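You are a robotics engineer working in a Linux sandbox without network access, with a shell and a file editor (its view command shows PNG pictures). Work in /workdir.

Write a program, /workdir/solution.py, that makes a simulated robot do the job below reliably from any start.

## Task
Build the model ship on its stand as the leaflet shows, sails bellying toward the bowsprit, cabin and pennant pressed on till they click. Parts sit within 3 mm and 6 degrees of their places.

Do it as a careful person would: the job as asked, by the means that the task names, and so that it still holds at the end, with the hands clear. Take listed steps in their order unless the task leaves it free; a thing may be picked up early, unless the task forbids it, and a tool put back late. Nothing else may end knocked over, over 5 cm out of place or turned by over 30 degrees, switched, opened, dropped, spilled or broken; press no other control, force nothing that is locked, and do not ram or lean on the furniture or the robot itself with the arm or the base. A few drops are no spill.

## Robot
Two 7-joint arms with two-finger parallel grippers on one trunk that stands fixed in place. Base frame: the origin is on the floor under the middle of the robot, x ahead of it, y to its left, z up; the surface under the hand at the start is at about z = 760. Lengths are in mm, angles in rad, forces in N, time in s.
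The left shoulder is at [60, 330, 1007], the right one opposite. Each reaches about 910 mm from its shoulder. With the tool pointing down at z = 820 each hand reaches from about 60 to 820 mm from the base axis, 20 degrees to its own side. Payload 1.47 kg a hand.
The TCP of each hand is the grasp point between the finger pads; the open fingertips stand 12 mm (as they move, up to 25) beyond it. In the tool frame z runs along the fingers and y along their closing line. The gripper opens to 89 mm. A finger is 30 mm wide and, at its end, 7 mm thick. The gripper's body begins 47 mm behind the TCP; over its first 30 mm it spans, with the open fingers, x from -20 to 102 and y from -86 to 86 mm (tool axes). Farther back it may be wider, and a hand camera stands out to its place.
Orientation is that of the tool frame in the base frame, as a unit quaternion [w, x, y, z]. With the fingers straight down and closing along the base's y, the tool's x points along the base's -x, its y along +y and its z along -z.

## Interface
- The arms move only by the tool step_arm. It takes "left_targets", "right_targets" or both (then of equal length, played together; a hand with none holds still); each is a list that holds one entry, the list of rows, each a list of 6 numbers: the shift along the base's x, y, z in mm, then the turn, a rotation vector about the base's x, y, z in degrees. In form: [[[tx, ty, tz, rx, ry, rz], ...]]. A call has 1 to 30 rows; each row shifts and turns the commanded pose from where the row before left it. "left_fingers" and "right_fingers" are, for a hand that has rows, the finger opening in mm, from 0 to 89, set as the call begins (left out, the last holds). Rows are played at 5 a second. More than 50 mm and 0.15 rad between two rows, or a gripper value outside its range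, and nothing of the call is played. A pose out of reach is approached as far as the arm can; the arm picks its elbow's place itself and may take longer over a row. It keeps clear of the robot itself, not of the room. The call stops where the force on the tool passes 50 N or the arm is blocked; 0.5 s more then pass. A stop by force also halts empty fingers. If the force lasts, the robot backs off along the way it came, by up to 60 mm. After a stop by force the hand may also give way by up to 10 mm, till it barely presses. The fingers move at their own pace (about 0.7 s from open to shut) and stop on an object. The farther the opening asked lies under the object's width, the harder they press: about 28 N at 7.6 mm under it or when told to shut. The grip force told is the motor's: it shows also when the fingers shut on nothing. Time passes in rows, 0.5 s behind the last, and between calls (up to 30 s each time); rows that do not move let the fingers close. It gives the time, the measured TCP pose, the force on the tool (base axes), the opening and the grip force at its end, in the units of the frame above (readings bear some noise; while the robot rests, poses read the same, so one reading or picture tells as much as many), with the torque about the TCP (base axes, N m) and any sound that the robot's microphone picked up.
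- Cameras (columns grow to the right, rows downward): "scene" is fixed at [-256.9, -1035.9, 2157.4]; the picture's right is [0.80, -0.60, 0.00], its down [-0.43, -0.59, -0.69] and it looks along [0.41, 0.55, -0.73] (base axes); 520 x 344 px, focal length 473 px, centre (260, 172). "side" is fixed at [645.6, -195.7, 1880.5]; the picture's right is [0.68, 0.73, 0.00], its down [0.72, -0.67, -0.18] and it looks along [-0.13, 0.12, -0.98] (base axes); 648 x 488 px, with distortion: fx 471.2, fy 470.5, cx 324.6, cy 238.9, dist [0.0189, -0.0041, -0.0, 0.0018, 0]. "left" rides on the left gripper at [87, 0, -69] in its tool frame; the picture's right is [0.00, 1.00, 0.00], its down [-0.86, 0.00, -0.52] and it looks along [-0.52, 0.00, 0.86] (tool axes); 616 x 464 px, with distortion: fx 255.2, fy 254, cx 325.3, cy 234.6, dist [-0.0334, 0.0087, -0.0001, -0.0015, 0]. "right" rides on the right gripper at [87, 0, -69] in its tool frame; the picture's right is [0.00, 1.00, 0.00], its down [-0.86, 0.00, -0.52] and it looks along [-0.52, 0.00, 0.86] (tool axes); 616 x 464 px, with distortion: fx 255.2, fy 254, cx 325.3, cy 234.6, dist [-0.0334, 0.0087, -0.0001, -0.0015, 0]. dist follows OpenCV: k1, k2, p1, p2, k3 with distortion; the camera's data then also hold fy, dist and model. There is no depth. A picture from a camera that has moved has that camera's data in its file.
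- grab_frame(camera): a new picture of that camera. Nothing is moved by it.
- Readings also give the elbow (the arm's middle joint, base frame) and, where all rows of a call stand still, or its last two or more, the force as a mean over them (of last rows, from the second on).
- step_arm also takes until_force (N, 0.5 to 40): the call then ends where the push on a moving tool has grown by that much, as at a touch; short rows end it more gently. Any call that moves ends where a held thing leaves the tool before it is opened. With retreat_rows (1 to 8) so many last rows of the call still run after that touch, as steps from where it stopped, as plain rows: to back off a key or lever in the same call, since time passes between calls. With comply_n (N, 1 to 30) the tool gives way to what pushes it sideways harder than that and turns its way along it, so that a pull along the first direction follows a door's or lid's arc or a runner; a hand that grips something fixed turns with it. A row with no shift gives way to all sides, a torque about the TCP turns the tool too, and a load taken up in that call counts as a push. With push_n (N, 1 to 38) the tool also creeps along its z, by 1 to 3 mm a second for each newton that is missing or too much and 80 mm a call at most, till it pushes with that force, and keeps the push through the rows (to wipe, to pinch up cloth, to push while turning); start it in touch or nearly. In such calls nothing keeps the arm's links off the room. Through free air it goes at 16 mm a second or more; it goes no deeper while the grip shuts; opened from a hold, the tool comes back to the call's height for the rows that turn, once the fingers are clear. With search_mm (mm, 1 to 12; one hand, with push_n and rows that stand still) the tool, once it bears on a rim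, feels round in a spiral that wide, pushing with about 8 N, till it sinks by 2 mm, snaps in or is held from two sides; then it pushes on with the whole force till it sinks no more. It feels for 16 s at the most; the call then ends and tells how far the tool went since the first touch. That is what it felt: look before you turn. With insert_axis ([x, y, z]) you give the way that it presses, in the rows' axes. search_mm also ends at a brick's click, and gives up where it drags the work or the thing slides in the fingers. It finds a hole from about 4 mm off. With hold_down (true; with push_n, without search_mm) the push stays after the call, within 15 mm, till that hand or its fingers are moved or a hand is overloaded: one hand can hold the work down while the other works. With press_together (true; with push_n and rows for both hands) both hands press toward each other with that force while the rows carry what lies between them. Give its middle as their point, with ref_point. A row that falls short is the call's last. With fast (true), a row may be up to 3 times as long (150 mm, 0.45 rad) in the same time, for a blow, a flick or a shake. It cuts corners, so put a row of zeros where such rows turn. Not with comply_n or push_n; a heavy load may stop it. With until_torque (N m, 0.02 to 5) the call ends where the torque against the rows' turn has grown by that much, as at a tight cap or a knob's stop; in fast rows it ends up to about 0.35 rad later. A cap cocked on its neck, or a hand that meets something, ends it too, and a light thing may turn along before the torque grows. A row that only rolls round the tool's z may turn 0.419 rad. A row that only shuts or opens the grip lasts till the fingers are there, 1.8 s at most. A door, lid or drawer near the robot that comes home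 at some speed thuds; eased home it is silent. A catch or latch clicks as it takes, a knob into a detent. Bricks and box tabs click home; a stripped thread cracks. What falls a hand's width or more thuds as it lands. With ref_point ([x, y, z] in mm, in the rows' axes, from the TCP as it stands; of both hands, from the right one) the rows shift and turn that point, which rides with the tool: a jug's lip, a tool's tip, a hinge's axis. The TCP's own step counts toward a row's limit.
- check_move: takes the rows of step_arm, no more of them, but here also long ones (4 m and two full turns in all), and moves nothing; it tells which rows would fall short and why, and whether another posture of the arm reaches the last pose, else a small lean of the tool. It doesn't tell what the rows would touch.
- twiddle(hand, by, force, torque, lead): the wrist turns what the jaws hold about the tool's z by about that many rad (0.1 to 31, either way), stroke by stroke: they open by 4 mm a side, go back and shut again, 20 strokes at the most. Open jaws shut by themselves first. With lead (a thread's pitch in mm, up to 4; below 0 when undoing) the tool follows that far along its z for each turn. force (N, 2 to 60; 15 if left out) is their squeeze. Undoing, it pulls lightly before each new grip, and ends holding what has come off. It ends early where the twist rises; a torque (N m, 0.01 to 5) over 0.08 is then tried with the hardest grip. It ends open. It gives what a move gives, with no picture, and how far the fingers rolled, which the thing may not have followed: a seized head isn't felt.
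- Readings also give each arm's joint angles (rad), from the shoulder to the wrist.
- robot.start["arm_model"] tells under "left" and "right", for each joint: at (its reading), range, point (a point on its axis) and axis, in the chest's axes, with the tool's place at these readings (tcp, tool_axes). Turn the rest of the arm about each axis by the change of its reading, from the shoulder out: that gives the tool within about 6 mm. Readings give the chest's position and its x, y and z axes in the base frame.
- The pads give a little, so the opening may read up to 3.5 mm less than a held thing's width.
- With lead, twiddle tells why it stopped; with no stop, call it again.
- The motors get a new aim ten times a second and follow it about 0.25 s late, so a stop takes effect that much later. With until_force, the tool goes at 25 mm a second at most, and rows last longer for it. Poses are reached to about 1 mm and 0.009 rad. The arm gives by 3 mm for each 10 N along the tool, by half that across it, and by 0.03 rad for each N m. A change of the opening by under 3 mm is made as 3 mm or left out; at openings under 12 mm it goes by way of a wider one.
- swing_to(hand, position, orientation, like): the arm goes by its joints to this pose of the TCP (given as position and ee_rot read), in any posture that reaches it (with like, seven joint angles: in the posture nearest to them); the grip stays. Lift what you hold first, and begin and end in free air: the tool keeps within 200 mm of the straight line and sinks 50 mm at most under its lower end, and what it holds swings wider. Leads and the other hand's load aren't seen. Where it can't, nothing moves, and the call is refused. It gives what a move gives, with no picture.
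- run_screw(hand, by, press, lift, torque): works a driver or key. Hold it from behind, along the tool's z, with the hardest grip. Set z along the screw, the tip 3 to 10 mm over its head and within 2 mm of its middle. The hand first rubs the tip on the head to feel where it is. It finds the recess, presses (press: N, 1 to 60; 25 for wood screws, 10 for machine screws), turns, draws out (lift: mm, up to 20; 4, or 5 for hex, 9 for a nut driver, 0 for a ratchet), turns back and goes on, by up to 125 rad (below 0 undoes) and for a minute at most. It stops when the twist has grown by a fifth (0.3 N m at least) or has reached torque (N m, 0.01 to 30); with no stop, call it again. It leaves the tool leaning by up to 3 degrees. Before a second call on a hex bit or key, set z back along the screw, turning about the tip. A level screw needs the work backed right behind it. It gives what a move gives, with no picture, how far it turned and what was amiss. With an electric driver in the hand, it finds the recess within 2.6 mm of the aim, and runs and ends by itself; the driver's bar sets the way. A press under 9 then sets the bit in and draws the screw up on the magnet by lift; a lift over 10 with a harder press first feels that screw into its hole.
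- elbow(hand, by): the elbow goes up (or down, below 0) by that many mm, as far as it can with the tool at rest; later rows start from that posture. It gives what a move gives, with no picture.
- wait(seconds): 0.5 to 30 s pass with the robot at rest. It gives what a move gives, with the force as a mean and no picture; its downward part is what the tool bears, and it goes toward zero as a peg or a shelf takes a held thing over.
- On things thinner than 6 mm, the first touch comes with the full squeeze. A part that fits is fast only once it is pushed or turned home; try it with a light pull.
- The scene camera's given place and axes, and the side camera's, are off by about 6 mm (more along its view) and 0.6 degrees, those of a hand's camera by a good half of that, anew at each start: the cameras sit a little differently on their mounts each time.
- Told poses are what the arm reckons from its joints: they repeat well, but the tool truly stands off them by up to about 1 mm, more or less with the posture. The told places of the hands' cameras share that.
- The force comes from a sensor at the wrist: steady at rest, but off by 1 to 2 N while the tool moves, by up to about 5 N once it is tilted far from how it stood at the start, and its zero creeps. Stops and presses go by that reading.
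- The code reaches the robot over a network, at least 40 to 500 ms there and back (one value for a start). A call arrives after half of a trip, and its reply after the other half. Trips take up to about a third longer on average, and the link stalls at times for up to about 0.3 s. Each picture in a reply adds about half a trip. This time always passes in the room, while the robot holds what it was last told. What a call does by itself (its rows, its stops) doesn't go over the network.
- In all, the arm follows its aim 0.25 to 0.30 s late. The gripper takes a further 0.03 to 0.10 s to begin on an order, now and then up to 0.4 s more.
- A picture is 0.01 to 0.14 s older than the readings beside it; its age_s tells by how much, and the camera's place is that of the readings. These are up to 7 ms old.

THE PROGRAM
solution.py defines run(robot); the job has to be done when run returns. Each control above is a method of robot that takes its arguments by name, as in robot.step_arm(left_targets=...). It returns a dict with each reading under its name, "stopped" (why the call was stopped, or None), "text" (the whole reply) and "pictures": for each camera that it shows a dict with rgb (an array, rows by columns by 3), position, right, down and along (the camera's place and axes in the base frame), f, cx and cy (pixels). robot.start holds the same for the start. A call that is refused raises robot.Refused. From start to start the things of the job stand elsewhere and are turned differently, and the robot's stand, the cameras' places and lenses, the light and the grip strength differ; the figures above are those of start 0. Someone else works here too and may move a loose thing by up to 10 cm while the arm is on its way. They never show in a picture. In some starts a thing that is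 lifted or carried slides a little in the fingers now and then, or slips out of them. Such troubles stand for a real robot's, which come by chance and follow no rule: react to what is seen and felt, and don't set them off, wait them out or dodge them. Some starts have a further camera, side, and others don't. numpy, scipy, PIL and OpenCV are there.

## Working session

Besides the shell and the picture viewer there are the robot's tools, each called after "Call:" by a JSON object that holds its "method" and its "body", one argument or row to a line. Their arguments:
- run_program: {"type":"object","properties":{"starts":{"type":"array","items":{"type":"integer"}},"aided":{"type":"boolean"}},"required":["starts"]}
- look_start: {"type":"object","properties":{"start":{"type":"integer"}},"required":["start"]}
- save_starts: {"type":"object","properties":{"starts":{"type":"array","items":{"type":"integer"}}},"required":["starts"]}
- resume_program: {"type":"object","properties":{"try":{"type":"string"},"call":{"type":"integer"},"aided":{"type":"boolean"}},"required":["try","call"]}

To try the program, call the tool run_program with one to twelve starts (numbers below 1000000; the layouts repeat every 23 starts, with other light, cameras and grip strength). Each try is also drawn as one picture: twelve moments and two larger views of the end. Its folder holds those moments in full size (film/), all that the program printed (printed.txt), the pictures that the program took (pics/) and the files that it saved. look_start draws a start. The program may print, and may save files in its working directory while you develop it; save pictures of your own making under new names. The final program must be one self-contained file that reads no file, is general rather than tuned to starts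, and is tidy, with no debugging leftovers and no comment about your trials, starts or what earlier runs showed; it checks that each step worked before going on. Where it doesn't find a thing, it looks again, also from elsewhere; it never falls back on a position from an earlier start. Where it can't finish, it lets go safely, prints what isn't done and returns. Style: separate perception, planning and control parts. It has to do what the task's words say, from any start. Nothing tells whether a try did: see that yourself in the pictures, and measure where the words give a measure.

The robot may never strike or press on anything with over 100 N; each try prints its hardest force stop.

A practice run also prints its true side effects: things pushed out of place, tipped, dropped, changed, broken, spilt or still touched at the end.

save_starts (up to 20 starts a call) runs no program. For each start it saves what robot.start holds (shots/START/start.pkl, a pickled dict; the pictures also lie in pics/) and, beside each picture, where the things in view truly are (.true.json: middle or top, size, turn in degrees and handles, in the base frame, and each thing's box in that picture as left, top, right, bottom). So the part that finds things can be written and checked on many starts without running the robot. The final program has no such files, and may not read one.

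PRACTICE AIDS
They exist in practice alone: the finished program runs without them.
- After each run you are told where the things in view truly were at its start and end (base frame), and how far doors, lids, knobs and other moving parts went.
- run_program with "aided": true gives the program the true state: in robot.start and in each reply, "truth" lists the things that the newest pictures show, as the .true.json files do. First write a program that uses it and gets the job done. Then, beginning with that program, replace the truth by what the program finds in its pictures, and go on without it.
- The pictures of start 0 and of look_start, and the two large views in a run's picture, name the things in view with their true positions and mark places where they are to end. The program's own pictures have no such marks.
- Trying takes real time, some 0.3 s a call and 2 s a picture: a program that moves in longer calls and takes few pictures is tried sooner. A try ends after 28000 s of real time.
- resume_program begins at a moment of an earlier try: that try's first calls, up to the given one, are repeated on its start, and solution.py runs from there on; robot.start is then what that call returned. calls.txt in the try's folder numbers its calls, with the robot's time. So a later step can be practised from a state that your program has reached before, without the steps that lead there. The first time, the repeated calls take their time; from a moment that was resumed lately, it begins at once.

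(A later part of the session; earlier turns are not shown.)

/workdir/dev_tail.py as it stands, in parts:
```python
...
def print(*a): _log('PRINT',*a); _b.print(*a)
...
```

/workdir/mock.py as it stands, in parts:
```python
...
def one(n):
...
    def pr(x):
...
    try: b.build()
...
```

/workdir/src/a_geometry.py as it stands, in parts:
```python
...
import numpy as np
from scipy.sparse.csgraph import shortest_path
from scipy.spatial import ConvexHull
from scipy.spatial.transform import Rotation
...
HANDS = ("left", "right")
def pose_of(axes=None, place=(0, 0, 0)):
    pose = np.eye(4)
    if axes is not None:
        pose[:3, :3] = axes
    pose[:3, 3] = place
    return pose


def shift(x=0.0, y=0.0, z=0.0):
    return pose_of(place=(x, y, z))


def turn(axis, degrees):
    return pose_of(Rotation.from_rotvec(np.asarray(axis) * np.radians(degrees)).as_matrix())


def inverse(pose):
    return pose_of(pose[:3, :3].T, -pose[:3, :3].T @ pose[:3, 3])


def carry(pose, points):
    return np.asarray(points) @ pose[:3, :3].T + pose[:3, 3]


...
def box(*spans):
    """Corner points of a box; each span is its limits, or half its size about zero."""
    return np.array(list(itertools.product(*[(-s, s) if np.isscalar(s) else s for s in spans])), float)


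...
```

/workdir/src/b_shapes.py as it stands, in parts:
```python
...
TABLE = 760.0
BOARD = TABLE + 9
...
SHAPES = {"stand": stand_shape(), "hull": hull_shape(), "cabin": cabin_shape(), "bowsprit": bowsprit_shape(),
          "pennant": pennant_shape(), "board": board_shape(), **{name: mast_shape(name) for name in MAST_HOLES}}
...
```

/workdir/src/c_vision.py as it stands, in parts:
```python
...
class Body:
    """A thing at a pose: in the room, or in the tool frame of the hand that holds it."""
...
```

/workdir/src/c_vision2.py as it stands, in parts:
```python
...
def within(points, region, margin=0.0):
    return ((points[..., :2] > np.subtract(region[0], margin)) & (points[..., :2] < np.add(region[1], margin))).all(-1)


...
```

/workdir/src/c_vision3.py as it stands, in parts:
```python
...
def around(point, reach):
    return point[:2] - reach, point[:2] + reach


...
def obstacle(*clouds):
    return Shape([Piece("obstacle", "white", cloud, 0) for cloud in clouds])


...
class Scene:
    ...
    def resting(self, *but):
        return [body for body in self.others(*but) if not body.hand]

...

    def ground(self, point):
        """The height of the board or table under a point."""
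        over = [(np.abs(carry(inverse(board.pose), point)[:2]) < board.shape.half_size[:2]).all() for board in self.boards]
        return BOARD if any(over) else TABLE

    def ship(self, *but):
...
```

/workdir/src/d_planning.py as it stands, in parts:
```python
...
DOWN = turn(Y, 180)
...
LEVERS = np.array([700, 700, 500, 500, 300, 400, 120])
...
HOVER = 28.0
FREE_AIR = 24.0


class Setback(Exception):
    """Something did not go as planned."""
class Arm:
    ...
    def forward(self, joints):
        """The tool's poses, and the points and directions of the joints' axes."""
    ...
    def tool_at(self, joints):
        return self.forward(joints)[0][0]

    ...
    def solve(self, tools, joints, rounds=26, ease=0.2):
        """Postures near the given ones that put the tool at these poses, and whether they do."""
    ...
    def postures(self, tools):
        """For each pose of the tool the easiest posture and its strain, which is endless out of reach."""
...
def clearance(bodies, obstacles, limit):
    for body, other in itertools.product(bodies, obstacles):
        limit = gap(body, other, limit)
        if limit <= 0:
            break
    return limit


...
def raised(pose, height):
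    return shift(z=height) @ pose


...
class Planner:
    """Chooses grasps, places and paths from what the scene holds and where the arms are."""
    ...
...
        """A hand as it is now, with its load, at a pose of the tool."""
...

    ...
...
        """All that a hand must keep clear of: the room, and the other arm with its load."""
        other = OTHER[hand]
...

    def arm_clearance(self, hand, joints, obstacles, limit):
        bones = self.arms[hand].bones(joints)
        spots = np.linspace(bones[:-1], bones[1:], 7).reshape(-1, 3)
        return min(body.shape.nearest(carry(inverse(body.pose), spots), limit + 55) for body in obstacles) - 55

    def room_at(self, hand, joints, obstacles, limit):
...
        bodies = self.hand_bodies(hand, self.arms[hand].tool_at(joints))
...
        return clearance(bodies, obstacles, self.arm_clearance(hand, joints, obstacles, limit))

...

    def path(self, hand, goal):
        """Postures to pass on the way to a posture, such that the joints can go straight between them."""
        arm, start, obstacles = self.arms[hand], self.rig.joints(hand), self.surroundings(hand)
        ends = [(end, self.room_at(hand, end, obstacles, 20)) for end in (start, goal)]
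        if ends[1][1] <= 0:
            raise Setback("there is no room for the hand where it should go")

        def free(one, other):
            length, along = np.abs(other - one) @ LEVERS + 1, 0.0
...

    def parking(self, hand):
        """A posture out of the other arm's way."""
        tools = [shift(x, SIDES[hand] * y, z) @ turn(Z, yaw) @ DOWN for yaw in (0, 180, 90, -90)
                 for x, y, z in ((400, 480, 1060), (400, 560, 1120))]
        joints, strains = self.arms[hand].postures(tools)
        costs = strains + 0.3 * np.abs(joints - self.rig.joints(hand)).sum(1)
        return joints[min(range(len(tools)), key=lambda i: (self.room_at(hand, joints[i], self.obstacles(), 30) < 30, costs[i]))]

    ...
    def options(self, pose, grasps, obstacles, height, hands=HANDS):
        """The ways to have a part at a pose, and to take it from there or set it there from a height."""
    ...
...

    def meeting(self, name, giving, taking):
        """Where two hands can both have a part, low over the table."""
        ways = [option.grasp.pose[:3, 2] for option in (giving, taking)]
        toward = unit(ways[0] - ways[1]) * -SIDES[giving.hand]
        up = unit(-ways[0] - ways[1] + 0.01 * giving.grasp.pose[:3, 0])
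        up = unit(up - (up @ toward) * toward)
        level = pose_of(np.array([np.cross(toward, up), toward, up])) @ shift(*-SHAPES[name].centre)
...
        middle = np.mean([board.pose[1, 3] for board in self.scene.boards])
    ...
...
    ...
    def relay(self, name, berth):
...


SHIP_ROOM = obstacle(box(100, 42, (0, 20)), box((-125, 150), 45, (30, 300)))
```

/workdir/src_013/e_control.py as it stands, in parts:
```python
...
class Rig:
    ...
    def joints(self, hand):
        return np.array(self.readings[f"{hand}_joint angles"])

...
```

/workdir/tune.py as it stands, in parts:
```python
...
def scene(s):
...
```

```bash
        return False

    def poke(self, hand, name, point):
        """Sets a hand's shut fingertips on a point of a part; gives the force that it read before."""
        options = self.planner.pokings(hand, name, point)
        if not options:
            raise Setback(f"there is no way to press on the {name}")
        tool = self.scene.parts[name].pose @ options[0].grasp.pose
        self.rig.fingers(hand, 0)
        self.go_to(hand, raised(tool, 30), options[0].joints)
        self.rig.slide(hand, raised(tool, 5), 10)
        free = self.rig.force(hand)
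        if self.rig.touch(hand, raised(tool, -8), 2.5, 1.0) < 1.5:
            raise Setback(f"the fingertips did not meet the {name}")
        return free

    def press_home(self, name, hand, force):
        """Presses on a part's top till it clicks. For the cabin the other hand holds the hull down on its stand."""
        pokes = [(hand, name, (0, 0, SHAPES[name].corners[:, 2].max()), force)]
        if name == "cabin":
            pokes.append((OTHER[hand], "hull", DECK_GRIP, 0.55 * force))
        frees = {presser: self.poke(presser, part, point) for presser, part, point, _ in pokes}
        starts = {presser: self.rig.tool(presser) for presser in frees}
        for presser, _, _, push in reversed(pokes):
            self.rig.press(presser, push, starts[presser][2, 3] - 6, frees[presser], 1.5 if presser == hand else 2.5)
        for presser, start in starts.items():
            self.rig.slide(presser, raised(start, 30), 8)
        self.park(OTHER[hand])
        self.rig.slide(hand, backed(self.rig.tool(hand), 40))


# ======================================================================================
# The job
# ======================================================================================

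PATIENCE = 25
DECK_GRIP = (28, 0, DECK)
# The pushes with which a part that should click is pressed, one after the other.
PUSHES = {"cabin": (32, 36, 40), "pennant": (18, 26)}
FEELERS = [(0, 0)] + [tuple(carry(turn(Z, angle), 2.4 * X)[:2]) for angle in (0, 180, 90, 270, 45, 225, 135, 315)]


class Builder(Worker):
    """Carries out the leaflet's steps, checking each, and takes up again where one went wrong."""

    def __init__(self, robot):
        super().__init__(robot)
        self.clicked, self.presses, self.misses = set(), Counter(), Counter()
        self.berth = None

    # ---- getting parts into the right hand

    def lay_aside(self, name, goal=None):
        """Moves a part to a free spot; with a goal, to one from where it can be brought to that goal."""
        for _ in range(4):
            if not self.scene.parts[name].hand:
                picking = self.planner.relay(name, self.berth, goal)
                self.park(OTHER[picking.hand])
                self.take(name, picking)
        if not self.scene.parts[name].hand:
            raise Setback(f"the {name} could not be picked up")
        held = self.holding(name)
        way = self.planner.layby(name, self.rig.tool(held.hand) @ self.scene.parts[name].pose, held, self.berth, goal)
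        if not way:
            raise Setback(f"there is no spot for the {name}")
        self.park(OTHER[held.hand])
        self.set_down(name, *way)

    def bring(self, name, goal):
        """Gets a part into a hand that can put it at its goal; gives how that hand does it."""
        for _ in range(10):
            part = self.scene.parts[name]
            if part.hand:
                held = self.holding(name)
                ways = [(option, end) for end in goals_of(name, goal)
                        for option in self.planner.mountings(name, end, [held.grasp], [held.hand])]
                if ways and held.grasp.firm:
                    option, end = min(ways, key=lambda way: way[0].cost)
                    part.pose = part.pose @ inverse(end) @ goal
                    self.park(OTHER[held.hand])
                    return replace(option, grasp=self.holding(name).grasp)
                meeting = self.planner.handover(name, goal, [held]).meeting
                if meeting:
                    self.park(OTHER[held.hand])
                    self.go(held.hand, meeting.joints)
                    self.take(name, meeting.taking)
                else:
                    self.lay_aside(name, goal)
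            elif covers := self.planner.covers(name):
                self.lay_aside(covers[0])
            elif picking := self.planner.fetching(name, goal).picking:
                self.park(OTHER[picking.hand])
                self.take(name, picking)
            else:
                self.unblock(name, goal)
        raise Setback(f"the {name} could not be brought")

    def unblock(self, name, goal):
        """For a part that cannot be brought from where it lies: looks again, then moves it or its neighbour."""
        self.find(name, self.scene.middle(name))
        if self.planner.fetching(name, goal).picking:
            return
        neighbours = sorted(self.scene.loose(name), key=lambda other: gap(self.scene.parts[name], self.scene.parts[other], 80))
        if self.planner.pickings(name) or not neighbours:
            self.lay_aside(name, goal)
        else:
            self.lay_aside(neighbours[0])

    # ---- the steps

    def place_stand(self):
        """Sets the stand where both arms can work on it, and clears the room that the ship needs."""
        self.berth = self.planner.berth()
        for name in self.planner.intruders(self.berth):
            self.lay_aside(name)
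        self.set_down("stand", self.bring("stand", self.berth), self.berth)
        if np.greater(gap_between(self.berth, self.scene.parts["stand"].pose), (25, 10)).any() or lean(self.scene.parts["stand"].pose) > 2:
            raise Setback("the stand does not stand as it was put")
        self.scene.built.append("stand")

    def put_on(self, name):
        """Fits a part onto the ship; after a miss with a second look, after two with a new grasp."""
        self.berth = self.scene.parts["stand"].pose
        for other in set(self.planner.intruders(self.berth)) - {name} if len(self.free_hands()) == 2 else ():
            self.lay_aside(other)
        if self.misses[name] % 3 == 2:
            self.misses[name] += 1
            self.lay_aside(name, self.scene.seat(name))
        option = self.bring(name, self.scene.seat(name))
        hand, clicks = option.hand, self.rig.clicks
        if not self.line_up(name, option, self.misses[name] > 0):
            raise Setback(f"the {name} or the ship has shifted")
        free = self.rig.force(hand)
        if not self.insert(name, FEELERS if self.misses[name] else FEELERS[:1]):
            self.misses[name] += 1
            raise Setback(f"the {name} did not go in")
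        if name == "pennant" and self.rig.clicks == clicks:
            self.rig.press(hand, PUSHES[name][0], self.rig.tool(hand)[2, 3] - 7, free, 1.0)
        self.scene.built.append(name)
        self.clicked = self.clicked | {name} if self.rig.clicks > clicks else self.clicked - {name}
        self.presses[name] = 0
        self.release(name)
        self.check(name, hand)

    def make_fast(self, name):
        """Presses a part that has not clicked yet."""
        hand, clicks = "left" if name == "cabin" else "right", self.rig.clicks
        self.presses[name] += 1
        self.park(OTHER[hand])
        try:
            self.press_home(name, hand, PUSHES[name][self.presses[name] - 1])
        finally:
            self.clicked |= {name} if self.rig.clicks > clicks else set()
        self.check(name, hand)

    def check(self, name, hand):
        self.open_wide(hand)
        views = self.glances(hand)
        self.scene.locate_ship(views)
        self.confirm(name, views)

    def confirm(self, name, views):
        """Makes sure that a part sits on its seat, with more views if these leave doubt; if not, it is to be fitted anew."""
        if self.scene.judge(name, views):
            return
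        views = self.look_at(self.scene.middle(name), 200, 3)
        self.scene.locate_ship(views)
        seated = self.scene.judge(name, views)
        if seated is None:
            self.scene.lose(name, self.scene.middle(name))
        elif not seated:
            self.scene.unbuild(name)
        if not seated:
            raise Setback(f"the {name} does not sit in its place")

    def inspect(self):
        views = self.look_at(raised(self.scene.parts["hull"].pose, 110)[:3, 3], 290, 3)
        if not self.scene.locate_ship(views):
            raise Setback("the ship is not where it was")
        for name in ORDER[1:]:
            self.confirm(name, views)

    def advance(self):
        """Does the next thing that is due; tells whether the ship is finished."""
        for name in ORDER:
            if name not in self.scene.parts:
                self.find(name, self.scene.lost[name])
            elif name not in self.scene.built:
                self.put_on(name) if name in BASES else self.place_stand()
            elif name in PUSHES and name not in self.clicked and self.presses[name] < len(PUSHES[name]):
                self.make_fast(name)
            else:
                continue
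            return False
        self.inspect()
        return True

    def recover(self):
        """After a setback: finds out what the hands still hold, and keeps only the part that is due."""
        self.rig.call("wait", seconds=1.0)
        for hand in HANDS:
            with suppress(Setback):
                self.check_load(hand)
        due = next((name for name in ORDER if name not in self.scene.built), None)
        for name in [self.scene.load(hand) for hand in HANDS]:
            if name not in (None, due):
                self.lay_aside(name)

    def finish(self):
        """Puts down what is still held, clears the hands and tells what is not done."""
        for hand in HANDS:
            with suppress(Setback):
                if self.scene.load(hand):
                    self.lay_aside(self.scene.load(hand))
        for hand in HANDS * 2:
            with suppress(Setback):
                self.park(hand)
        undone = [f"the {name} is not fitted" for name in ORDER if name not in self.scene.built]
        undone += [f"the {name} did not click" for name in PUSHES if name in self.scene.built and name not in self.clicked]
        print("Not done: " + "; ".join(undone) + "." if undone else "The ship is built.")

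    def build(self):
        self.survey()
        setbacks, troubled = 0, False
        while setbacks < PATIENCE:
            try:
                if troubled:
                    self.recover()
                troubled = False
                if self.advance():
                    break
            except Setback as setback:
                print(f"Setback: {setback}.")
                setbacks, troubled = setbacks + 1, True
        self.finish()


def run(robot):
    Builder(robot).build()
E
python3 - <<'E'
def sub(f,a,b,n=1):
    s=open(f).read(); assert a in s,(f,a); open(f,'w').write(s.replace(a,b) if n==0 else s.replace(a,b,n))
sub('src/a_geometry.py','import itertools\nfrom dataclasses import dataclass, field, replace','import itertools\nfrom collections import Counter\nfrom contextlib import suppress\nfrom dataclasses import dataclass, replace')
sub('src/b_shapes.py','CLICKING = ("cabin", "pennant")\n','')
f='src/d_planning.py'
sub(f,'''    return [grasp for grasp in all_grasps(name) if clearance(grasp.approach(part.pose, (0, 25)), [part], 2) > 0.8]
''','''    return [grasp for grasp in all_grasps(name) if clearance(grasp.approach(part.pose, (0, 25)), [part], 2) > 0.8
            and gap(Body(gripper(grasp.width + 3), grasp.pose), part, 2) > 0.3]


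def goals_of(name, goal):
    return [goal, goal @ turn(Z, 180)] if name == "cabin" else [goal]
''')
sub(f,'yield from pinches((0, 0, 30), Y, -Z, 3.2, 7, ALL_PITCHES, 1.5, spare=12)','yield from pinches((0, 0, 30), Y, -Z, 3.2, 7, ALL_PITCHES, 2.5, firm=True, spare=12)')
sub(f,'''class Planner:''','''@dataclass
class Plan:
    """How to fetch a part: by which picking, and with which handover if it needs one."""
    cost: float = np.inf
    picking: Option = None
    meeting: Meeting = None


class Planner:''')
sub(f,'self.failed = []','self.random, self.tried = np.random.default_rng(0), []')
sub(f,'''    def hand_bodies(self, hand, tool):
        """A hand as it is now, with its load, at a pose of the tool."""
        load = self.scene.parts.get(self.scene.load(hand))
        return [Body(gripper(self.rig.opening(hand)), tool)] + ([Body(load.shape, tool @ load.pose)] if load else [])
''','''    def hand_bodies(self, hand, tool, *but):
        """A hand as it is now, with its load, at a pose of the tool."""
        loads = [Body(body.shape, tool @ body.pose) for body in self.scene.others(*but) if body.hand == hand]
        return [Body(gripper(self.rig.opening(hand)), tool)] + loads
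''')
sub(f,'def surroundings(self, hand):','def surroundings(self, hand, *but):')
sub(f,'return self.obstacles() + self.hand_bodies(other, self.rig.tool(other)) + [self.links(other, self.rig.joints(other))]',
 'return self.obstacles(*but) + self.hand_bodies(other, self.rig.tool(other), *but) + [self.links(other, self.rig.joints(other))]')
sub(f,'''        """How much room a hand, its load and its arm have in a posture."""
        bodies = self.hand_bodies(hand, self.arms[hand].tool_at(joints))
''','''        """How much room a hand, its load and its arm have in a posture. The load is kept back from the table's edge."""
        bodies = self.hand_bodies(hand, self.arms[hand].tool_at(joints))
        for load in bodies[1:]:
            limit = min(limit, max(carry(load.pose, load.shape.centre)[0] - self.scene.front - 15, 5))
''')
sub(f,'''        random = np.random.default_rng(len(self.failed))
        for spread''','''        random = self.random
        for spread''')
sub(f,'for other in self.failed)','for other in self.tried)')
s=open(f).read()
a=s.index('    def direct(self'); b=s.index('    def meeting(self')
s=s[:a]+'''    def fetching(self, name, goal):
        """The best plan to bring a resting part to its goal."""
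        pickings = self.pickings(name)
        plans = [Plan(picking.cost + mounting.cost, picking) for end in goals_of(name, goal)
                 for mounting in self.mountings(name, end) for picking in pickings
                 if picking.grasp is mounting.grasp and picking.hand == mounting.hand]
        if not any(plan.cost < 5 for plan in plans):
            plans.append(self.handover(name, goal, pickings))
        return min(plans, key=lambda plan: plan.cost)

    def handover(self, name, goal, holdings):
        """The plan with the best of the holdings from which the other hand can take the part to its goal."""
        mountings = self.mountings(name, goal)
        pairs = [(holding, mounting) for holding in holdings for mounting in mountings
                 if holding.hand != mounting.hand and holding.grasp.pose[:3, 2] @ mounting.grasp.pose[:3, 2] < 0.6]
        tries = 0
        for holding, mounting in sorted(pairs, key=lambda pair: pair[0].cost + pair[1].cost)[:3000]:
            giver, taker = holding.grasp.approach(np.eye(4)), mounting.grasp.approach(np.eye(4))
            if clearance(giver[:1], taker, 4) < 4 or clearance(giver[1:], taker[:1], 4) < 4:
                continue
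            if meeting := self.meeting(name, holding, mounting):
                return Plan(holding.cost + mounting.cost + 3, holding, meeting)
            if (tries := tries + 1) > 8:
                break
        return Plan()

'''+s[b:]
s=s.replace('random, front = np.random.default_rng(0), self.scene.front()','random, front = self.random, self.scene.front')
s=s.replace('''costs = giver_strains + taker_strains + (middles[:, 2] - TABLE) / 80 + 3 * over_ship''','''near_edge = np.maximum(front + 130 - middles[:, 0], 0) / 40
        costs = giver_strains + taker_strains + (middles[:, 2] - TABLE) / 60 + near_edge + 3 * over_ship''')
a=s.index('    # ---- places')
s=s[:a]+'''    # ---- places

    def covers(self, name):
        """The loose parts that lie on a part."""
        part = self.scene.parts[name]

        def caught(lower, upper):
            return -sum(gap(Body(lower.shape, raised(lower.pose, height)), upper, 2) for height in (10, 16, 24, 34, LIFT))

        return [other for other in self.scene.loose(name)
                if caught(part, self.scene.parts[other]) > max(caught(self.scene.parts[other], part), -8)]

    def intruders(self, berth):
        """The loose parts that lie in the room that the ship needs."""
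        return [name for name in self.scene.loose("stand") if gap(Body(SHIP_ROOM, berth), self.scene.parts[name], 3) < 3]

    def berth(self):
        """A pose for the stand between the boards, where both arms reach the ship and parts lie clear of it."""
        ys = [board.pose[1, 3] for board in self.scene.boards]
        poses = np.array([shift(x, y, TABLE) @ turn(Z, -90) for x in self.scene.front + np.arange(60, 180, 20)
                          for y in np.mean(ys) + np.arange(-60, 61, 10)])
        tops = [raised(poses, 310) @ turn(Z, yaw) @ turn(X, pitch) @ DOWN for yaw, pitch in ((0, 15), (180, -15))]
        strains = [np.minimum(*(self.arms[hand].postures(top)[1] for top in tops)).clip(0, 4) for hand in HANDS]
        fits = np.array([clearance([Body(SHAPES["stand"], pose)], self.scene.fixtures[1:], 8) for pose in poses])
        room = np.array([clearance([Body(SHIP_ROOM, pose)], self.scene.resting("stand"), 50) for pose in poses])
        return poses[np.argmin(strains[0] + 0.5 * strains[1] + 0.04 * (50 - room) + 20 * (room < 5) + 20 * (8 - fits))]

    def spots(self, name, attitude, berth):
        """Poses at which a part can be laid down in this attitude, turned about the vertical; the freest first."""
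        shape, scene, found = SHAPES[name], self.scene, []
        obstacles = scene.fixtures[3:] + scene.resting(name) + [Body(SHIP_ROOM, berth)] * (name != "stand")
        ys = [board.pose[1, 3] for board in scene.boards]
        for _ in range(1500):
            place = self.random.uniform((scene.front + 45, min(ys) - 150), (scene.back - 40, max(ys) + 150))
            pose = shift(*place) @ turn(Z, self.random.uniform(-180, 180)) @ pose_of(attitude[:3, :3]) @ shift(*-shape.centre)
            points = carry(pose, shape.corners)
            body = Body(shape, raised(pose, scene.ground(pose[:3, 3]) - points[:, 2].min()))
            edges = [board for board in scene.boards
                     if (np.abs(carry(inverse(board.pose), points)[:, :2]) > board.shape.half_size[:2] - 4).any()]
            room = clearance([body], obstacles, 40) if clearance([body], edges, 3) >= 3 else 0
            if room > 4 and points[:, 0].min() > scene.front + 5:
                found.append((-room, len(found), body.pose))
            if len(found) > 60:
                break
        return [pose for _, _, pose in sorted(found)]

    def layby(self, name, attitude, held, berth, goal):
        """How and where a hand can lay a part down as it has it; if there is a goal, so that it can be fetched to it."""
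        ways = [(option, spot) for spot in self.spots(name, attitude, berth)[:30]
                for option in self.options(spot, [held.grasp], self.obstacles(name), HOVER, [held.hand])]
        ways.sort(key=lambda way: way[0].cost)
        actual, costs = self.scene.parts[name], []
        for _, spot in ways[:6] if goal is not None else ():
            self.scene.parts[name] = Body(actual.shape, spot)
            costs.append(self.fetching(name, goal).cost)
        self.scene.parts[name] = actual
        return ways[np.argmin(costs or [0])] if ways else None

    def relay(self, name, berth, goal):
        """A picking after which a part can be laid down elsewhere."""
        for picking in self.pickings(name)[:8]:
            if self.layby(name, self.scene.parts[name].pose, picking, berth, None):
                return picking
        raise Setback(f"there is no way to move the {name}")


SHIP_ROOM = obstacle(box(100, 42, (0, 20)), box((-125, 150), 45, (30, 300)))
'''
s=s.replace('def relay(self, name, berth, goal)','def relay(self, name, berth)')
open(f,'w').write(s)
sub('src/f_job.py','self.planner.relay(name, self.berth, goal)','self.planner.relay(name, self.berth)')
E
cat > mock.py <<'E'
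"offline test of planning: kinematic robot, perfect perception"
from lib import *
import sys, traceback, lib
from multiprocessing import Pool
class MockRobot:
    class Refused(Exception): pass
    def __init__(s,n):
        s.start=pickle.load(open(f'shots/{n}/start.pkl','rb')); s.arms={h:Arm(s.start,h) for h in HANDS}
        s.q={h:np.array(s.start[h+'_joint angles']) for h in HANDS}; s.w={h:89. for h in HANDS}; s.calls=0; s.width=0
        for a in s.arms.values(): a.low[6]=-3.3; a.high[6]=3.3; a.low[3]=0.3; a.high[3]=2.9
    def reply(s):
        r=dict(stopped=None,text='',time=0); s.calls+=1
        for h in HANDS:
            T=s.arms[h].forward(s.q[h])[0][0]
            r.update({h+'_position':T[:3,3],h+'_ee_rot':np.roll(Rotation.from_matrix(T[:3,:3]).as_quat(),1),h+'_joint angles':s.q[h],h+'_gripper_width':s.w[h],h+'_force':[0,0,0]})
        return r
    def swing_to(s,hand,position,orientation,like): s.q[hand]=np.array(like); return s.reply()
    def wait(s,seconds): return s.reply()
    def step_arm(s,**k):
        for h in HANDS:
            if h+'_fingers' in k: s.w[h]=k[h+'_fingers'] or s.width
            if h+'_targets' in k:
                T=s.arms[h].forward(s.q[h])[0][0]
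                for row in k[h+'_targets'][0]:
                    T=motion(np.r_[row[:3],np.radians(row[3:])],T[:3,3])@T; s.q[h]=s.arms[h].solve(T,s.q[h],rounds=4,ease=0)[0][0]
        return s.reply()
def layout(n): return pickle.load(open(f'v/scene{n%23}.pkl','rb'))
class FakeView:
    def __init__(s,rig,h): s.e=rig.tool(h)@rig.cameras[h].seat
    def eye(s): return s.e
class MockScene(Scene):
    def locate(s,*a): return True
    locate_ship=review=track=align=judge=locate
class MockBuilder(Builder):
    def __init__(s,r): super().__init__(r); s.scene=s.planner.scene=MockScene(); s.rig.view=lambda h:FakeView(s.rig,h); s.rig.press=s.press; s.rig.touch=s.touch
    def press(s,*a): s.rig.clicks+=1
    def touch(s,h,T,f,p):
        up={0.8:6,1.0:10}.get(p,0); s.rig.slide(h,raised(T,up)); return up
    def survey(s):
        L=layout(s.n); sc=s.scene; sc.furnish([Body(SHAPES['board'],P) for P in L['boards']],L['back'])
        sc.parts.update({k:Body(SHAPES[k],P) for k,P in L['parts'].items()})
        for h in HANDS: s.rig.slide(h,shift(*SURVEY[h][-1])@DOWN,45)
    def take(s,name,o):
        T=s.planner.arms[o.hand].forward(o.joints)[0][0]; g=s.scene.parts[name].hand
        s.note+=' %s:%s%.1f'%(name[:2] if not g else '>',o.hand[0].upper(),o.cost)+('@%d,%d,%d'%tuple(T[:3,3]) if g else ''); return super().take(name,o)
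    def grip(s,name,h,g,T): s.rig.robot.width=g.width; super().grip(name,h,g,T); s.rig.robot.width=0
    def line_up(s,name,o,x): s.note+='/%.1f'%o.cost; return super().line_up(name,o,x)
    def lay_aside(s,name,*a): s.note+=' ASIDE('; super().lay_aside(name,*a); s.note+=')'
def one(n):
    r=MockRobot(n%23); b=MockBuilder(r); b.n=n; b.note=''; t=time.time()
    def pr(x):
        tb=sys.exc_info()[2]; b.note+=' ['+x[:60]+(str([f.name for f in traceback.extract_tb(tb)][3:]) if tb else '')+']'
    lib.print=pr; lib.PATIENCE=3
    try: b.build()
    except Exception as e: b.note+=' CRASH '+traceback.format_exc()[-500:]
    return '%d %s%s %d calls %.0fs'%(n,None if b.berth is None else b.berth[:2,3].round(),b.note.replace('The ship is built.','OK'),r.calls,time.time()-t)
if __name__=='__main__':
    for o in Pool(2).imap(one,[int(a) for a in sys.argv[1:]] or range(23)): print(o,flush=True)
E
export OMP_NUM_THREADS=1 OPENBLAS_NUM_THREADS=1; python3 -c "
from lib import *
for n in ORDER: print(n,len(list(all_grasps(n))),len(grasps_of(n)),sum(g.firm for g in grasps_of(n)))
"; time python3 mock.py 0 1 4 5 6 13
```

```text
stand 18 12 12
hull 360 159 22
cabin 276 276 52
bowsprit 240 142 26
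tall mast 736 368 152
short mast 554 324 150
middle mast 736 367 150
pennant 592 416 84
0 [582. -59.] st:R0.5 hu:L0.2/0.1 ca:L0.3/0.2 bo:R0.9/0.8 ta:R0.1 >:L0.2@651,301,919/0.2 sh:R0.8 >:L0.2@586,-289,913/0.2 mi:R0.1 >:L0.4@650,268,898/0.4 pe:R3.2/2.7 [OK] 290 calls 78s
1 [578. -79.] st:R0.5 hu:L0.0/0.1 ca:L0.0/0.1 bo:L1.5/1.6 ta:L2.5/0.7 sh:R0.1 >:L0.2@741,268,904/0.2 mi:R0.2 >:L0.5@633,268,885/0.5 [Setback: there is no free path.['line_up', 'line_up', 'go_to', 'go', 'path']]/0.5 [Setback: there is no free path.['line_up', 'line_up', 'go_to', 'go', 'path']]/0.5 [Setback: there is no free path.['line_up', 'line_up', 'go_to', 'go', 'path']] ASIDE( [Not done: the middle mast is not fitted; the pennant is not ] 235 calls 74s
4 [598. -18.] st:R0.5 hu:L0.4/0.2 ca:L1.0/0.2 bo:L4.3 >:R1.5@741,114,859/1.5 ta:R1.7 >:L0.2@757,197,909/0.2 sh:L0.4 [Setback: there is no free path.['bring', 'go', 'path']] [Setback: there is no free path.['bring', 'go', 'path']] [Setback: there is no free path.['bring', 'go', 'path']] ASIDE( [Not done: the short mast is not fitted; the middle mast is n] 203 calls 37s
5 [582. -68.] st:R0.5 hu:L1.3/0.1 ca:L0.0/0.1 bo:L1.5/1.6 ta:R0.4 >:L0.2@701,43,933/0.2 sh:R0.0 >:L0.2@736,-15,915/0.2 mi:R0.1 >:L0.5@720,-49,931/0.5 pe:L3.3/3.3 [OK] 284 calls 35s
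6 [ 567. -100.] st:R0.5 hu:L0.0/0.1 ca:L0.2/0.2 bo:R4.4 >:L1.6@729,176,849/1.6 ta:R0.5 >:L0.2@633,280,875/0.2 sh:R1.6 >:L0.2@670,75,884/0.2 mi:L0.4 [Setback: there is no free path.['bring', 'go', 'path']] [Setback: there is no free path.['bring', 'go', 'path']] [Setback: there is no free path.['bring', 'go', 'path']] ASIDE( [Not done: the middle mast is not fitted; the pennant is not ] 254 calls 60s
13 [538.  54.] ASIDE( ta:R0.2 [Setback: there is no spot for the tall mast.['lay_aside', 'lay_aside']] ASIDE() ASIDE( st:L0.5) ASIDE( st:L0.5) ASIDE( sh:R0.1) ASIDE( st:L0.5) ASIDE( st:L0.5) ASIDE( st:R0.5) ASIDE( st:R0.5) ASIDE( st:R0.5) ASIDE( st:R0.5) ASIDE( st:R0.5) [Setback: the stand could not be brought.['bring']] st:L0.5 hu:L0.0/0.0 ca:L0.0/0.0 bo:L1.0/0.9 ta:L0.1 >:R0.2@652,-217,915/0.2 sh:R0.1 >:L0.2@682,-59,904/0.2 mi:R0.2 >:L0.1@687,-19,913/0.1 pe:L1.1/0.5 [OK] 572 calls 102s
real	3m35.937s
user	6m23.573s
sys	0m0.590s
```

```bash
cd /workdir && export OMP_NUM_THREADS=1 OPENBLAS_NUM_THREADS=1; cat > t14.py <<'E'
from mock import *
import mock
P=Planner.path
def path(s,hand,goal):
    try: return P(s,hand,goal)
    except Setback:
        arm=s.arms[hand]; st=s.rig.joints(hand); ob=s.surroundings(hand)
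        print(hand,'start',st,arm.tool_at(st)[:3,3],arm.tool_at(st)[:3,2],'\n goal',goal,arm.tool_at(goal)[:3,3],arm.tool_at(goal)[:3,2],'front',s.scene.front,s.scene.back)
        for q in np.linspace(st,goal,11):
            T=arm.tool_at(q); print('  ',T[:3,3].round(),round(s.room_at(hand,q,ob,70)),[round(float(clearance(s.hand_bodies(hand,T),[o],70))) for o in ob],round(s.arm_clearance(hand,q,ob,70)))
        raise SystemExit
Planner.path=path
def f(n):
    try: one(n)
    except SystemExit: pass
Pool(2).map(f,[1,4])
E
python3 t14.py
```

```text
left start [-0.27  0.6  -0.    1.78  1.24  1.36  0.76] [633.86 268.89 885.27] [ 0.17 -0.91 -0.37] 
 goal [ 0.63  0.74  0.1   0.78  0.14  1.45 -0.88] [ 570.8  -137.   1054.12] [ 0.   -0.26 -0.97] front 517.871772889615 835.0
   [634. 269. 885.] 43 [51, 43, 70, 64, 70, 70, 70, 70, 70, 70, 70, 70, 70, 70, 70] 70
   [637. 223. 896.] 30 [70, 61, 70, 70, 70, 70, 70, 31, 30, 70, 70, 70, 70, 70, 70] 70
   [637. 179. 907.] -2 [68, 59, 70, 70, 70, 70, 64, 4, -2, 70, 70, 43, 70, 70, 70] 70
   [635. 136. 918.] -2 [66, 57, 70, 70, 70, 70, 39, -2, -3, 70, 59, 11, 70, 70, 70] 70
   [631.  94. 931.] -2 [66, 59, 70, 70, 70, 70, 29, -2, -2, 70, 41, 0, 70, 70, 70] 70
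   [626.  54. 945.] -2 [64, 70, 70, 70, 70, 70, 27, -2, -1, 70, 30, -1, 70, 70, 70] 70
   [619.  14. 961.] -3 [63, 70, 70, 70, 70, 70, 33, -3, 9, 70, 13, -1, 70, 70, 70] 70
   [610. -25. 980.] -2 [67, 70, 70, 70, 70, 70, 44, -2, 41, 70, 0, -3, 70, 70, 70] 70
   [ 600.  -63. 1002.] -4 [70, 70, 70, 70, 70, 70, 43, -1, 65, 60, -4, 23, 70, 70, 70] 70
   [ 587. -101. 1026.] 0 [70, 70, 70, 70, 70, 70, 48, 16, 70, 39, 0, 48, 70, 70, 70] 70
   [ 571. -137. 1054.] 25 [70, 70, 70, 70, 70, 70, 70, 40, 70, 25, 27, 70, 70, 70, 70] 70
left start [ 0.8   1.02  0.15  0.88 -0.34  1.18 -0.07] [ 555.19 -198.51  846.55] [ 0.2   0.05 -0.98] 
 goal [0.17 1.09 0.11 0.93 1.18 1.08 0.74] [763.95  -9.61 894.86] [ 0.09 -0.9  -0.43] front 537.6835924167935 835.0
   [ 555. -199.  847.] 17 [47, 70, 37, 70, 53, 70, 56, 23, 70, 18, 70, 70, 70, 70, 70] 70
   [ 565. -183.  836.] -4 [38, 70, 29, 70, 41, 70, 36, 16, 70, -4, 70, 63, 70, 70, 70] 49
   [ 576. -169.  830.] -15 [32, 70, 22, 70, 22, 70, 21, 8, 70, -15, 50, 46, 70, 70, 70] 29
   [ 590. -157.  828.] -4 [28, 70, 17, 70, 9, 70, 13, -4, 70, -26, 25, 19, 70, 70, 70] 5
   [ 606. -144.  830.] -32 [27, 70, 17, 70, 8, 70, 8, -4, 70, -14, 4, 6, 70, 70, 70] -32
   [ 625. -130.  835.] -45 [26, 70, 23, 70, 24, 70, 9, -3, 70, 5, -16, 21, 70, 70, 70] -45
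   [ 648. -114.  843.] -15 [30, 70, 36, 70, 37, 70, 15, -6, 70, -4, -13, 35, 70, 70, 70] -15
   [674. -95. 853.] 2 [38, 70, 53, 70, 59, 70, 31, 13, 70, 19, 2, 52, 70, 70, 70] 13
   [702. -72. 866.] 32 [45, 70, 70, 70, 70, 70, 56, 36, 68, 55, 32, 70, 70, 70, 70] 52
   [733. -44. 880.] 52 [52, 70, 70, 70, 70, 63, 70, 67, 70, 70, 56, 70, 70, 70, 70] 70
   [764. -10. 895.] 51 [60, 70, 70, 70, 70, 51, 70, 70, 70, 70, 70, 70, 70, 70, 70] 70
```

```bash
cd /workdir && python3 - <<'E'
def sub(f,a,b,n=1):
    s=open(f).read(); assert a in s,(f,a); open(f,'w').write(s.replace(a,b) if n==0 else s.replace(a,b,n))
f='src/d_planning.py'
s=open(f).read()
a=s.index('    def path(self'); b=s.index('    def parking(self')
s=s[:a]+'''    def waypoints(self, hand, start, goal):
        """Random postures about the way between two postures, ever farther from it."""
        arm, random = self.arms[hand], self.random
        for spread in (1, 1.5, 2, 2, 3, 3, 3, 4, 4, 4):
            seeds = start + (goal - start) * random.uniform(-0.3, 1.3, (50, 1)).clip(0, 1)
            tools = arm.forward(seeds)[0]
            tools[:, :3, 3] += random.uniform((-45, -45, -5), (45, 45, 80), (len(seeds), 3)) * spread
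            tools[:, :3, :3] = Rotation.from_rotvec(random.normal(size=(len(seeds), 3)) * 0.12 * spread).as_matrix() @ tools[:, :3, :3]
            yield from arm.solve(tools, seeds, rounds=12, ease=0)[0]

    def path(self, hand, goal):
        """Postures to pass on the way to a posture, such that the joints can go straight between them."""
        start, obstacles = self.rig.joints(hand), self.surroundings(hand)
        ends = [(end, self.room_at(hand, end, obstacles, MARGIN)) for end in (start, goal)]
        if ends[1][1] <= 0:
            raise Setback("there is no room for the hand where it should go")

        def progress(one, other):
            """The share of the straight way between two postures that is free."""
            length, along, free = np.abs(other - one) @ LEVERS + 1, 0.0, 0.0
            while free < length:
                joints = one + (other - one) * along / length
                room = self.room_at(hand, joints, obstacles, 70)
                if room < min([MARGIN] + [least - 2 + 0.06 * np.abs(joints - end) @ LEVERS for end, least in ends]):
                    break
                free, along = along, min(along + max(room, 12), length)
            return free / length

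        def grow(tree, target):
            """Extends a tree of routes toward a posture; gives the new route and whether it gets there."""
            route = min(tree, key=lambda route: np.linalg.norm((route[-1] - target) * LEVERS))
            share = progress(route[-1], target)
            if share > 0.1:
                tree.append(route := route + [route[-1] + (target - route[-1]) * (1 if share == 1 else 0.8 * share)])
            return route, share == 1

        trees, routes = ([[start]], [[goal]]), []
        for index, waypoint in enumerate(itertools.chain([goal], self.waypoints(hand, start, goal))):
            one, _ = grow(trees[index % 2], waypoint)
            other, met = grow(trees[1 - index % 2], one[-1])
            if met:
                route, short = (one + other[-2::-1])[::-1 if index % 2 else 1], [0]
                while short[-1] < len(route) - 1:
                    short.append(next(far for far in range(len(route) - 1, short[-1], -1)
                                      if far == short[-1] + 1 or progress(route[short[-1]], route[far]) == 1))
                routes.append(np.array(route)[short])
                if len(short) == 2 or len(routes) > 5:
                    break
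        if not routes:
            raise Setback("there is no free path")
        return min(routes, key=lambda route: (np.abs(np.diff(route, axis=0)) @ LEVERS + 60).sum())[1:]

'''+s[b:]
s=s.replace('FREE_AIR = 24.0\n','FREE_AIR = 24.0\nMARGIN = 20.0\n')
s=s.replace('self.meeting(name, holding, mounting)','self.meeting(name, holding, mounting, goal)').replace('def meeting(self, name, giving, taking):','def meeting(self, name, giving, taking, goal):')
s=s.replace('''        costs = giver_strains + taker_strains + (middles[:, 2] - TABLE) / 60 + near_edge + 3 * over_ship''','''        ends = self.arms[giving.hand].tool_at(giving.joints), goal
        travel = sum(np.linalg.norm((middles - end[:3, 3])[:, :2], axis=1) for end in ends)
        costs = giver_strains + taker_strains + (middles[:, 2] - TABLE) / 60 + near_edge + 3 * over_ship + travel / 250''')
a=s.index('    def berth(self'); b=s.index('    def relay(self')
s=s[:a]+'''    def berth(self):
        """A pose for the stand between the boards, where both arms reach the ship and parts lie clear of it."""
        ys = [board.pose[1, 3] for board in self.scene.boards]
        poses = np.array([shift(x, y, TABLE) @ turn(Z, -90) for x in self.scene.front + np.arange(60, 180, 20)
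                          for y in np.mean(ys) + np.arange(-60, 61, 10)])
        tops = [raised(poses, 310) @ turn(Z, yaw) @ turn(X, pitch) @ DOWN for yaw, pitch in ((0, 15), (180, -15))]
        strains = [np.minimum(*(self.arms[hand].postures(top)[1] for top in tops)).clip(0, 4) for hand in HANDS]
        fits = np.array([clearance([Body(SHAPES["stand"], pose)], self.scene.fixtures[1:], 8) for pose in poses])
        room = np.array([clearance([Body(SHIP_ROOM, pose)], self.scene.resting("stand"), 50) for pose in poses])
        return poses[np.argmin(strains[0] + 0.5 * strains[1] + 0.04 * (50 - room) + 20 * (room < 5) + 20 * (8 - fits))]

    def spots(self, name, attitude, berth):
        """Poses at which a part can be laid down in this attitude, turned about the vertical, with their drawbacks."""
        shape, scene, found = SHAPES[name], self.scene, []
        obstacles = scene.fixtures[3:] + scene.resting(name) + [Body(SHIP_ROOM, berth)] * (name != "stand")
        ys = [board.pose[1, 3] for board in scene.boards]
        low, high = (scene.front + 5, min(ys) - 250), (scene.back, max(ys) + 200)
        for _ in range(3000):
            pose = shift(*self.random.uniform(low, high)) @ turn(Z, self.random.uniform(-180, 180)) @ pose_of(attitude[:3, :3])
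            points = carry(pose, shape.corners)
            if within(points, (low, high)).all():
                body = Body(shape, raised(pose, scene.ground(points).max() - points[:, 2].min()))
                room, uneven = clearance([body], obstacles, 40), np.ptp(scene.ground(points)) > 0
                if room > 5:
                    found.append((2 * uneven - room / 20 - min(points[:, 0].min() - scene.front, 50) / 25, body.pose))
            if len(found) > 80:
                break
        return sorted(found, key=lambda spot: spot[0])

    def layby(self, name, attitude, held, berth, goal=None):
        """How and where a hand can lay a part down as it has it; if there is a goal, so that it can be fetched to it."""
        ways = [(drawback + option.cost, option, spot) for drawback, spot in self.spots(name, attitude, berth)[:40]
                for option in self.options(spot, [held.grasp], self.obstacles(name), HOVER, [held.hand])]
        ways = sorted(ways, key=lambda way: way[0])[:6]
        actual, costs = self.scene.parts[name], []
        for cost, _, spot in ways:
            self.scene.parts[name] = Body(actual.shape, spot)
            costs.append(cost + (0 if goal is None else min(self.fetching(name, goal).cost, 50)))
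        self.scene.parts[name] = actual
        return ways[np.argmin(costs)][1:] if ways else None

'''+s[b:]
s=s.replace('picking, berth, None)','picking, berth)')
s=s.replace('SHIP_ROOM = obstacle(box(100, 42, (0, 20)), box((-125, 150), 45, (30, 300)))','SHIP_ROOM = obstacle(box(100, 42, (0, 20)), box(18, 72, (0, 60)), box((-125, 150), 45, (30, 300)))')
open(f,'w').write(s)
sub('src/a_geometry.py','from scipy.sparse.csgraph import shortest_path\n','')
sub('src/c_vision3.py','''    def ground(self, point):
        """The height of the board or table under a point."""
        over = [(np.abs(carry(inverse(board.pose), point)[:2]) < board.shape.half_size[:2]).all() for board in self.boards]
        return BOARD if any(over) else TABLE
''','''    def ground(self, points):
        """The height of the board or table under each point."""
        over = [within(carry(inverse(board.pose), points), around(np.zeros(2), board.shape.half_size[:2])) for board in self.boards]
        return np.where(np.any(over, 0), BOARD, TABLE)
''')
E
export OMP_NUM_THREADS=1 OPENBLAS_NUM_THREADS=1; time python3 mock.py 1 4 6 13 8 9 10 11
```

```text
1 [578. -79.] st:R0.5 hu:L0.0/0.1 ca:L0.0/0.1 bo:L1.5/1.6 ta:L2.5/0.7 sh:R0.1 >:L0.2@622,-335,948/0.2 mi:R0.2 >:L0.5@707,0,913/0.5 ASIDE( [Setback: there is no way to move the pennant.['bring', 'unblock', 'lay_aside', 'lay_aside', 'relay']] ASIDE( [Setback: there is no way to move the pennant.['bring', 'unblock', 'lay_aside', 'lay_aside', 'relay']] ASIDE( [Setback: there is no way to move the pennant.['bring', 'unblock', 'lay_aside', 'lay_aside', 'relay']] [Not done: the pennant is not fitted.] 265 calls 65s
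4 [598. -18.] st:R0.5 hu:L0.4/0.2 ca:L1.0/0.2 bo:L4.3 >:R1.5@741,114,859/1.5 ta:R1.7 >:L0.2@697,-209,939/0.2 sh:L0.4 >:R0.4@741,-94,935/0.4 mi:R0.2 >:L0.4@733,-20,932/0.4 ASIDE( [Setback: there is no way to move the pennant.['bring', 'unblock', 'lay_aside', 'lay_aside', 'relay']] ASIDE( [Setback: there is no way to move the pennant.['bring', 'unblock', 'lay_aside', 'lay_aside', 'relay']] ASIDE( [Setback: there is no way to move the pennant.['bring', 'unblock', 'lay_aside', 'lay_aside', 'relay']] [Not done: the pennant is not fitted.] 295 calls 63s
6 [ 567. -100.] st:R0.5 hu:L0.0/0.1 ca:L0.2/0.2 bo:R4.4 >:L1.6@663,150,857/1.6 ta:R0.5 >:L0.2@599,-267,948/0.2 sh:R1.6 >:L0.2@682,-29,918/0.2 mi:L0.4 >:R0.0@726,-222,991/0.0 pe:L2.0/1.2 [OK] 325 calls 71s
13 [538.  84.] ASIDE( ta:R0.1) ASIDE( sh:R0.1) st:L0.5 hu:L0.0/0.0 ca:L0.0/0.0 bo:L1.0/0.8 ta:R0.0 >:L0.0@651,33,955/0.0 sh:R0.6 >:L0.2@605,-136,907/0.2 mi:R0.2 >:L0.0@676,-96,952/0.0 pe:L1.1/0.5 [OK] 335 calls 60s
8 [636. -30.] st:R0.5 hu:L0.0/0.1 ca:L0.0/0.0 bo:R0.9/0.8 ta:R0.7 >:L0.2@572,-256,930/0.2 sh:R0.1 >:L0.2@600,-294,913/0.2 mi:R0.1 >:L0.9@587,-314,919/0.9 pe:L1.9/1.3 [OK] 305 calls 62s
9 [574.  23.] st:L0.5 hu:L0.0/0.0 ca:L0.0/0.0 bo:L1.2/0.9 ta:R0.1 >:L0.1@579,-211,969/0.1 sh:R0.3 >:L0.2@542,-230,925/0.2 mi:R0.0 >:L0.1@620,-206,949/0.1 pe:L1.0/0.7 [OK] 294 calls 53s
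10 [576. -39.] st:R0.5 hu:L0.0/0.1 ca:L0.0/0.0 bo:L1.0/1.5 ta:R0.2 >:L0.2@513,-266,906/0.2 sh:R0.3 >:L0.2@585,-278,906/0.2 mi:L0.4 >:R0.0@590,-349,998/0.0 pe:R1.1/0.6 [OK] 291 calls 56s
11 [ 606. -110.] st:R0.5 hu:L0.2/0.2 ca:L0.2/0.2 bo:R1.8/1.5 ASIDE( mi:R0.1) ta:R0.1 >:L0.4@660,-186,918/0.4 sh:R0.6 >:L0.2@697,170,893/0.2 mi:L3.0 >:R0.0@682,50,933/0.0 ASIDE( [Setback: there is no way to move the pennant.['bring', 'unblock', 'lay_aside', 'lay_aside', 'relay']] ASIDE( [Setback: there is no way to move the pennant.['bring', 'unblock', 'lay_aside', 'lay_aside', 'relay']] ASIDE( [Setback: there is no way to move the pennant.['bring', 'unblock', 'lay_aside', 'lay_aside', 'relay']] [Not done: the pennant is not fitted.] 306 calls 76s
real	4m24.062s
user	8m24.403s
sys	0m0.614s
```

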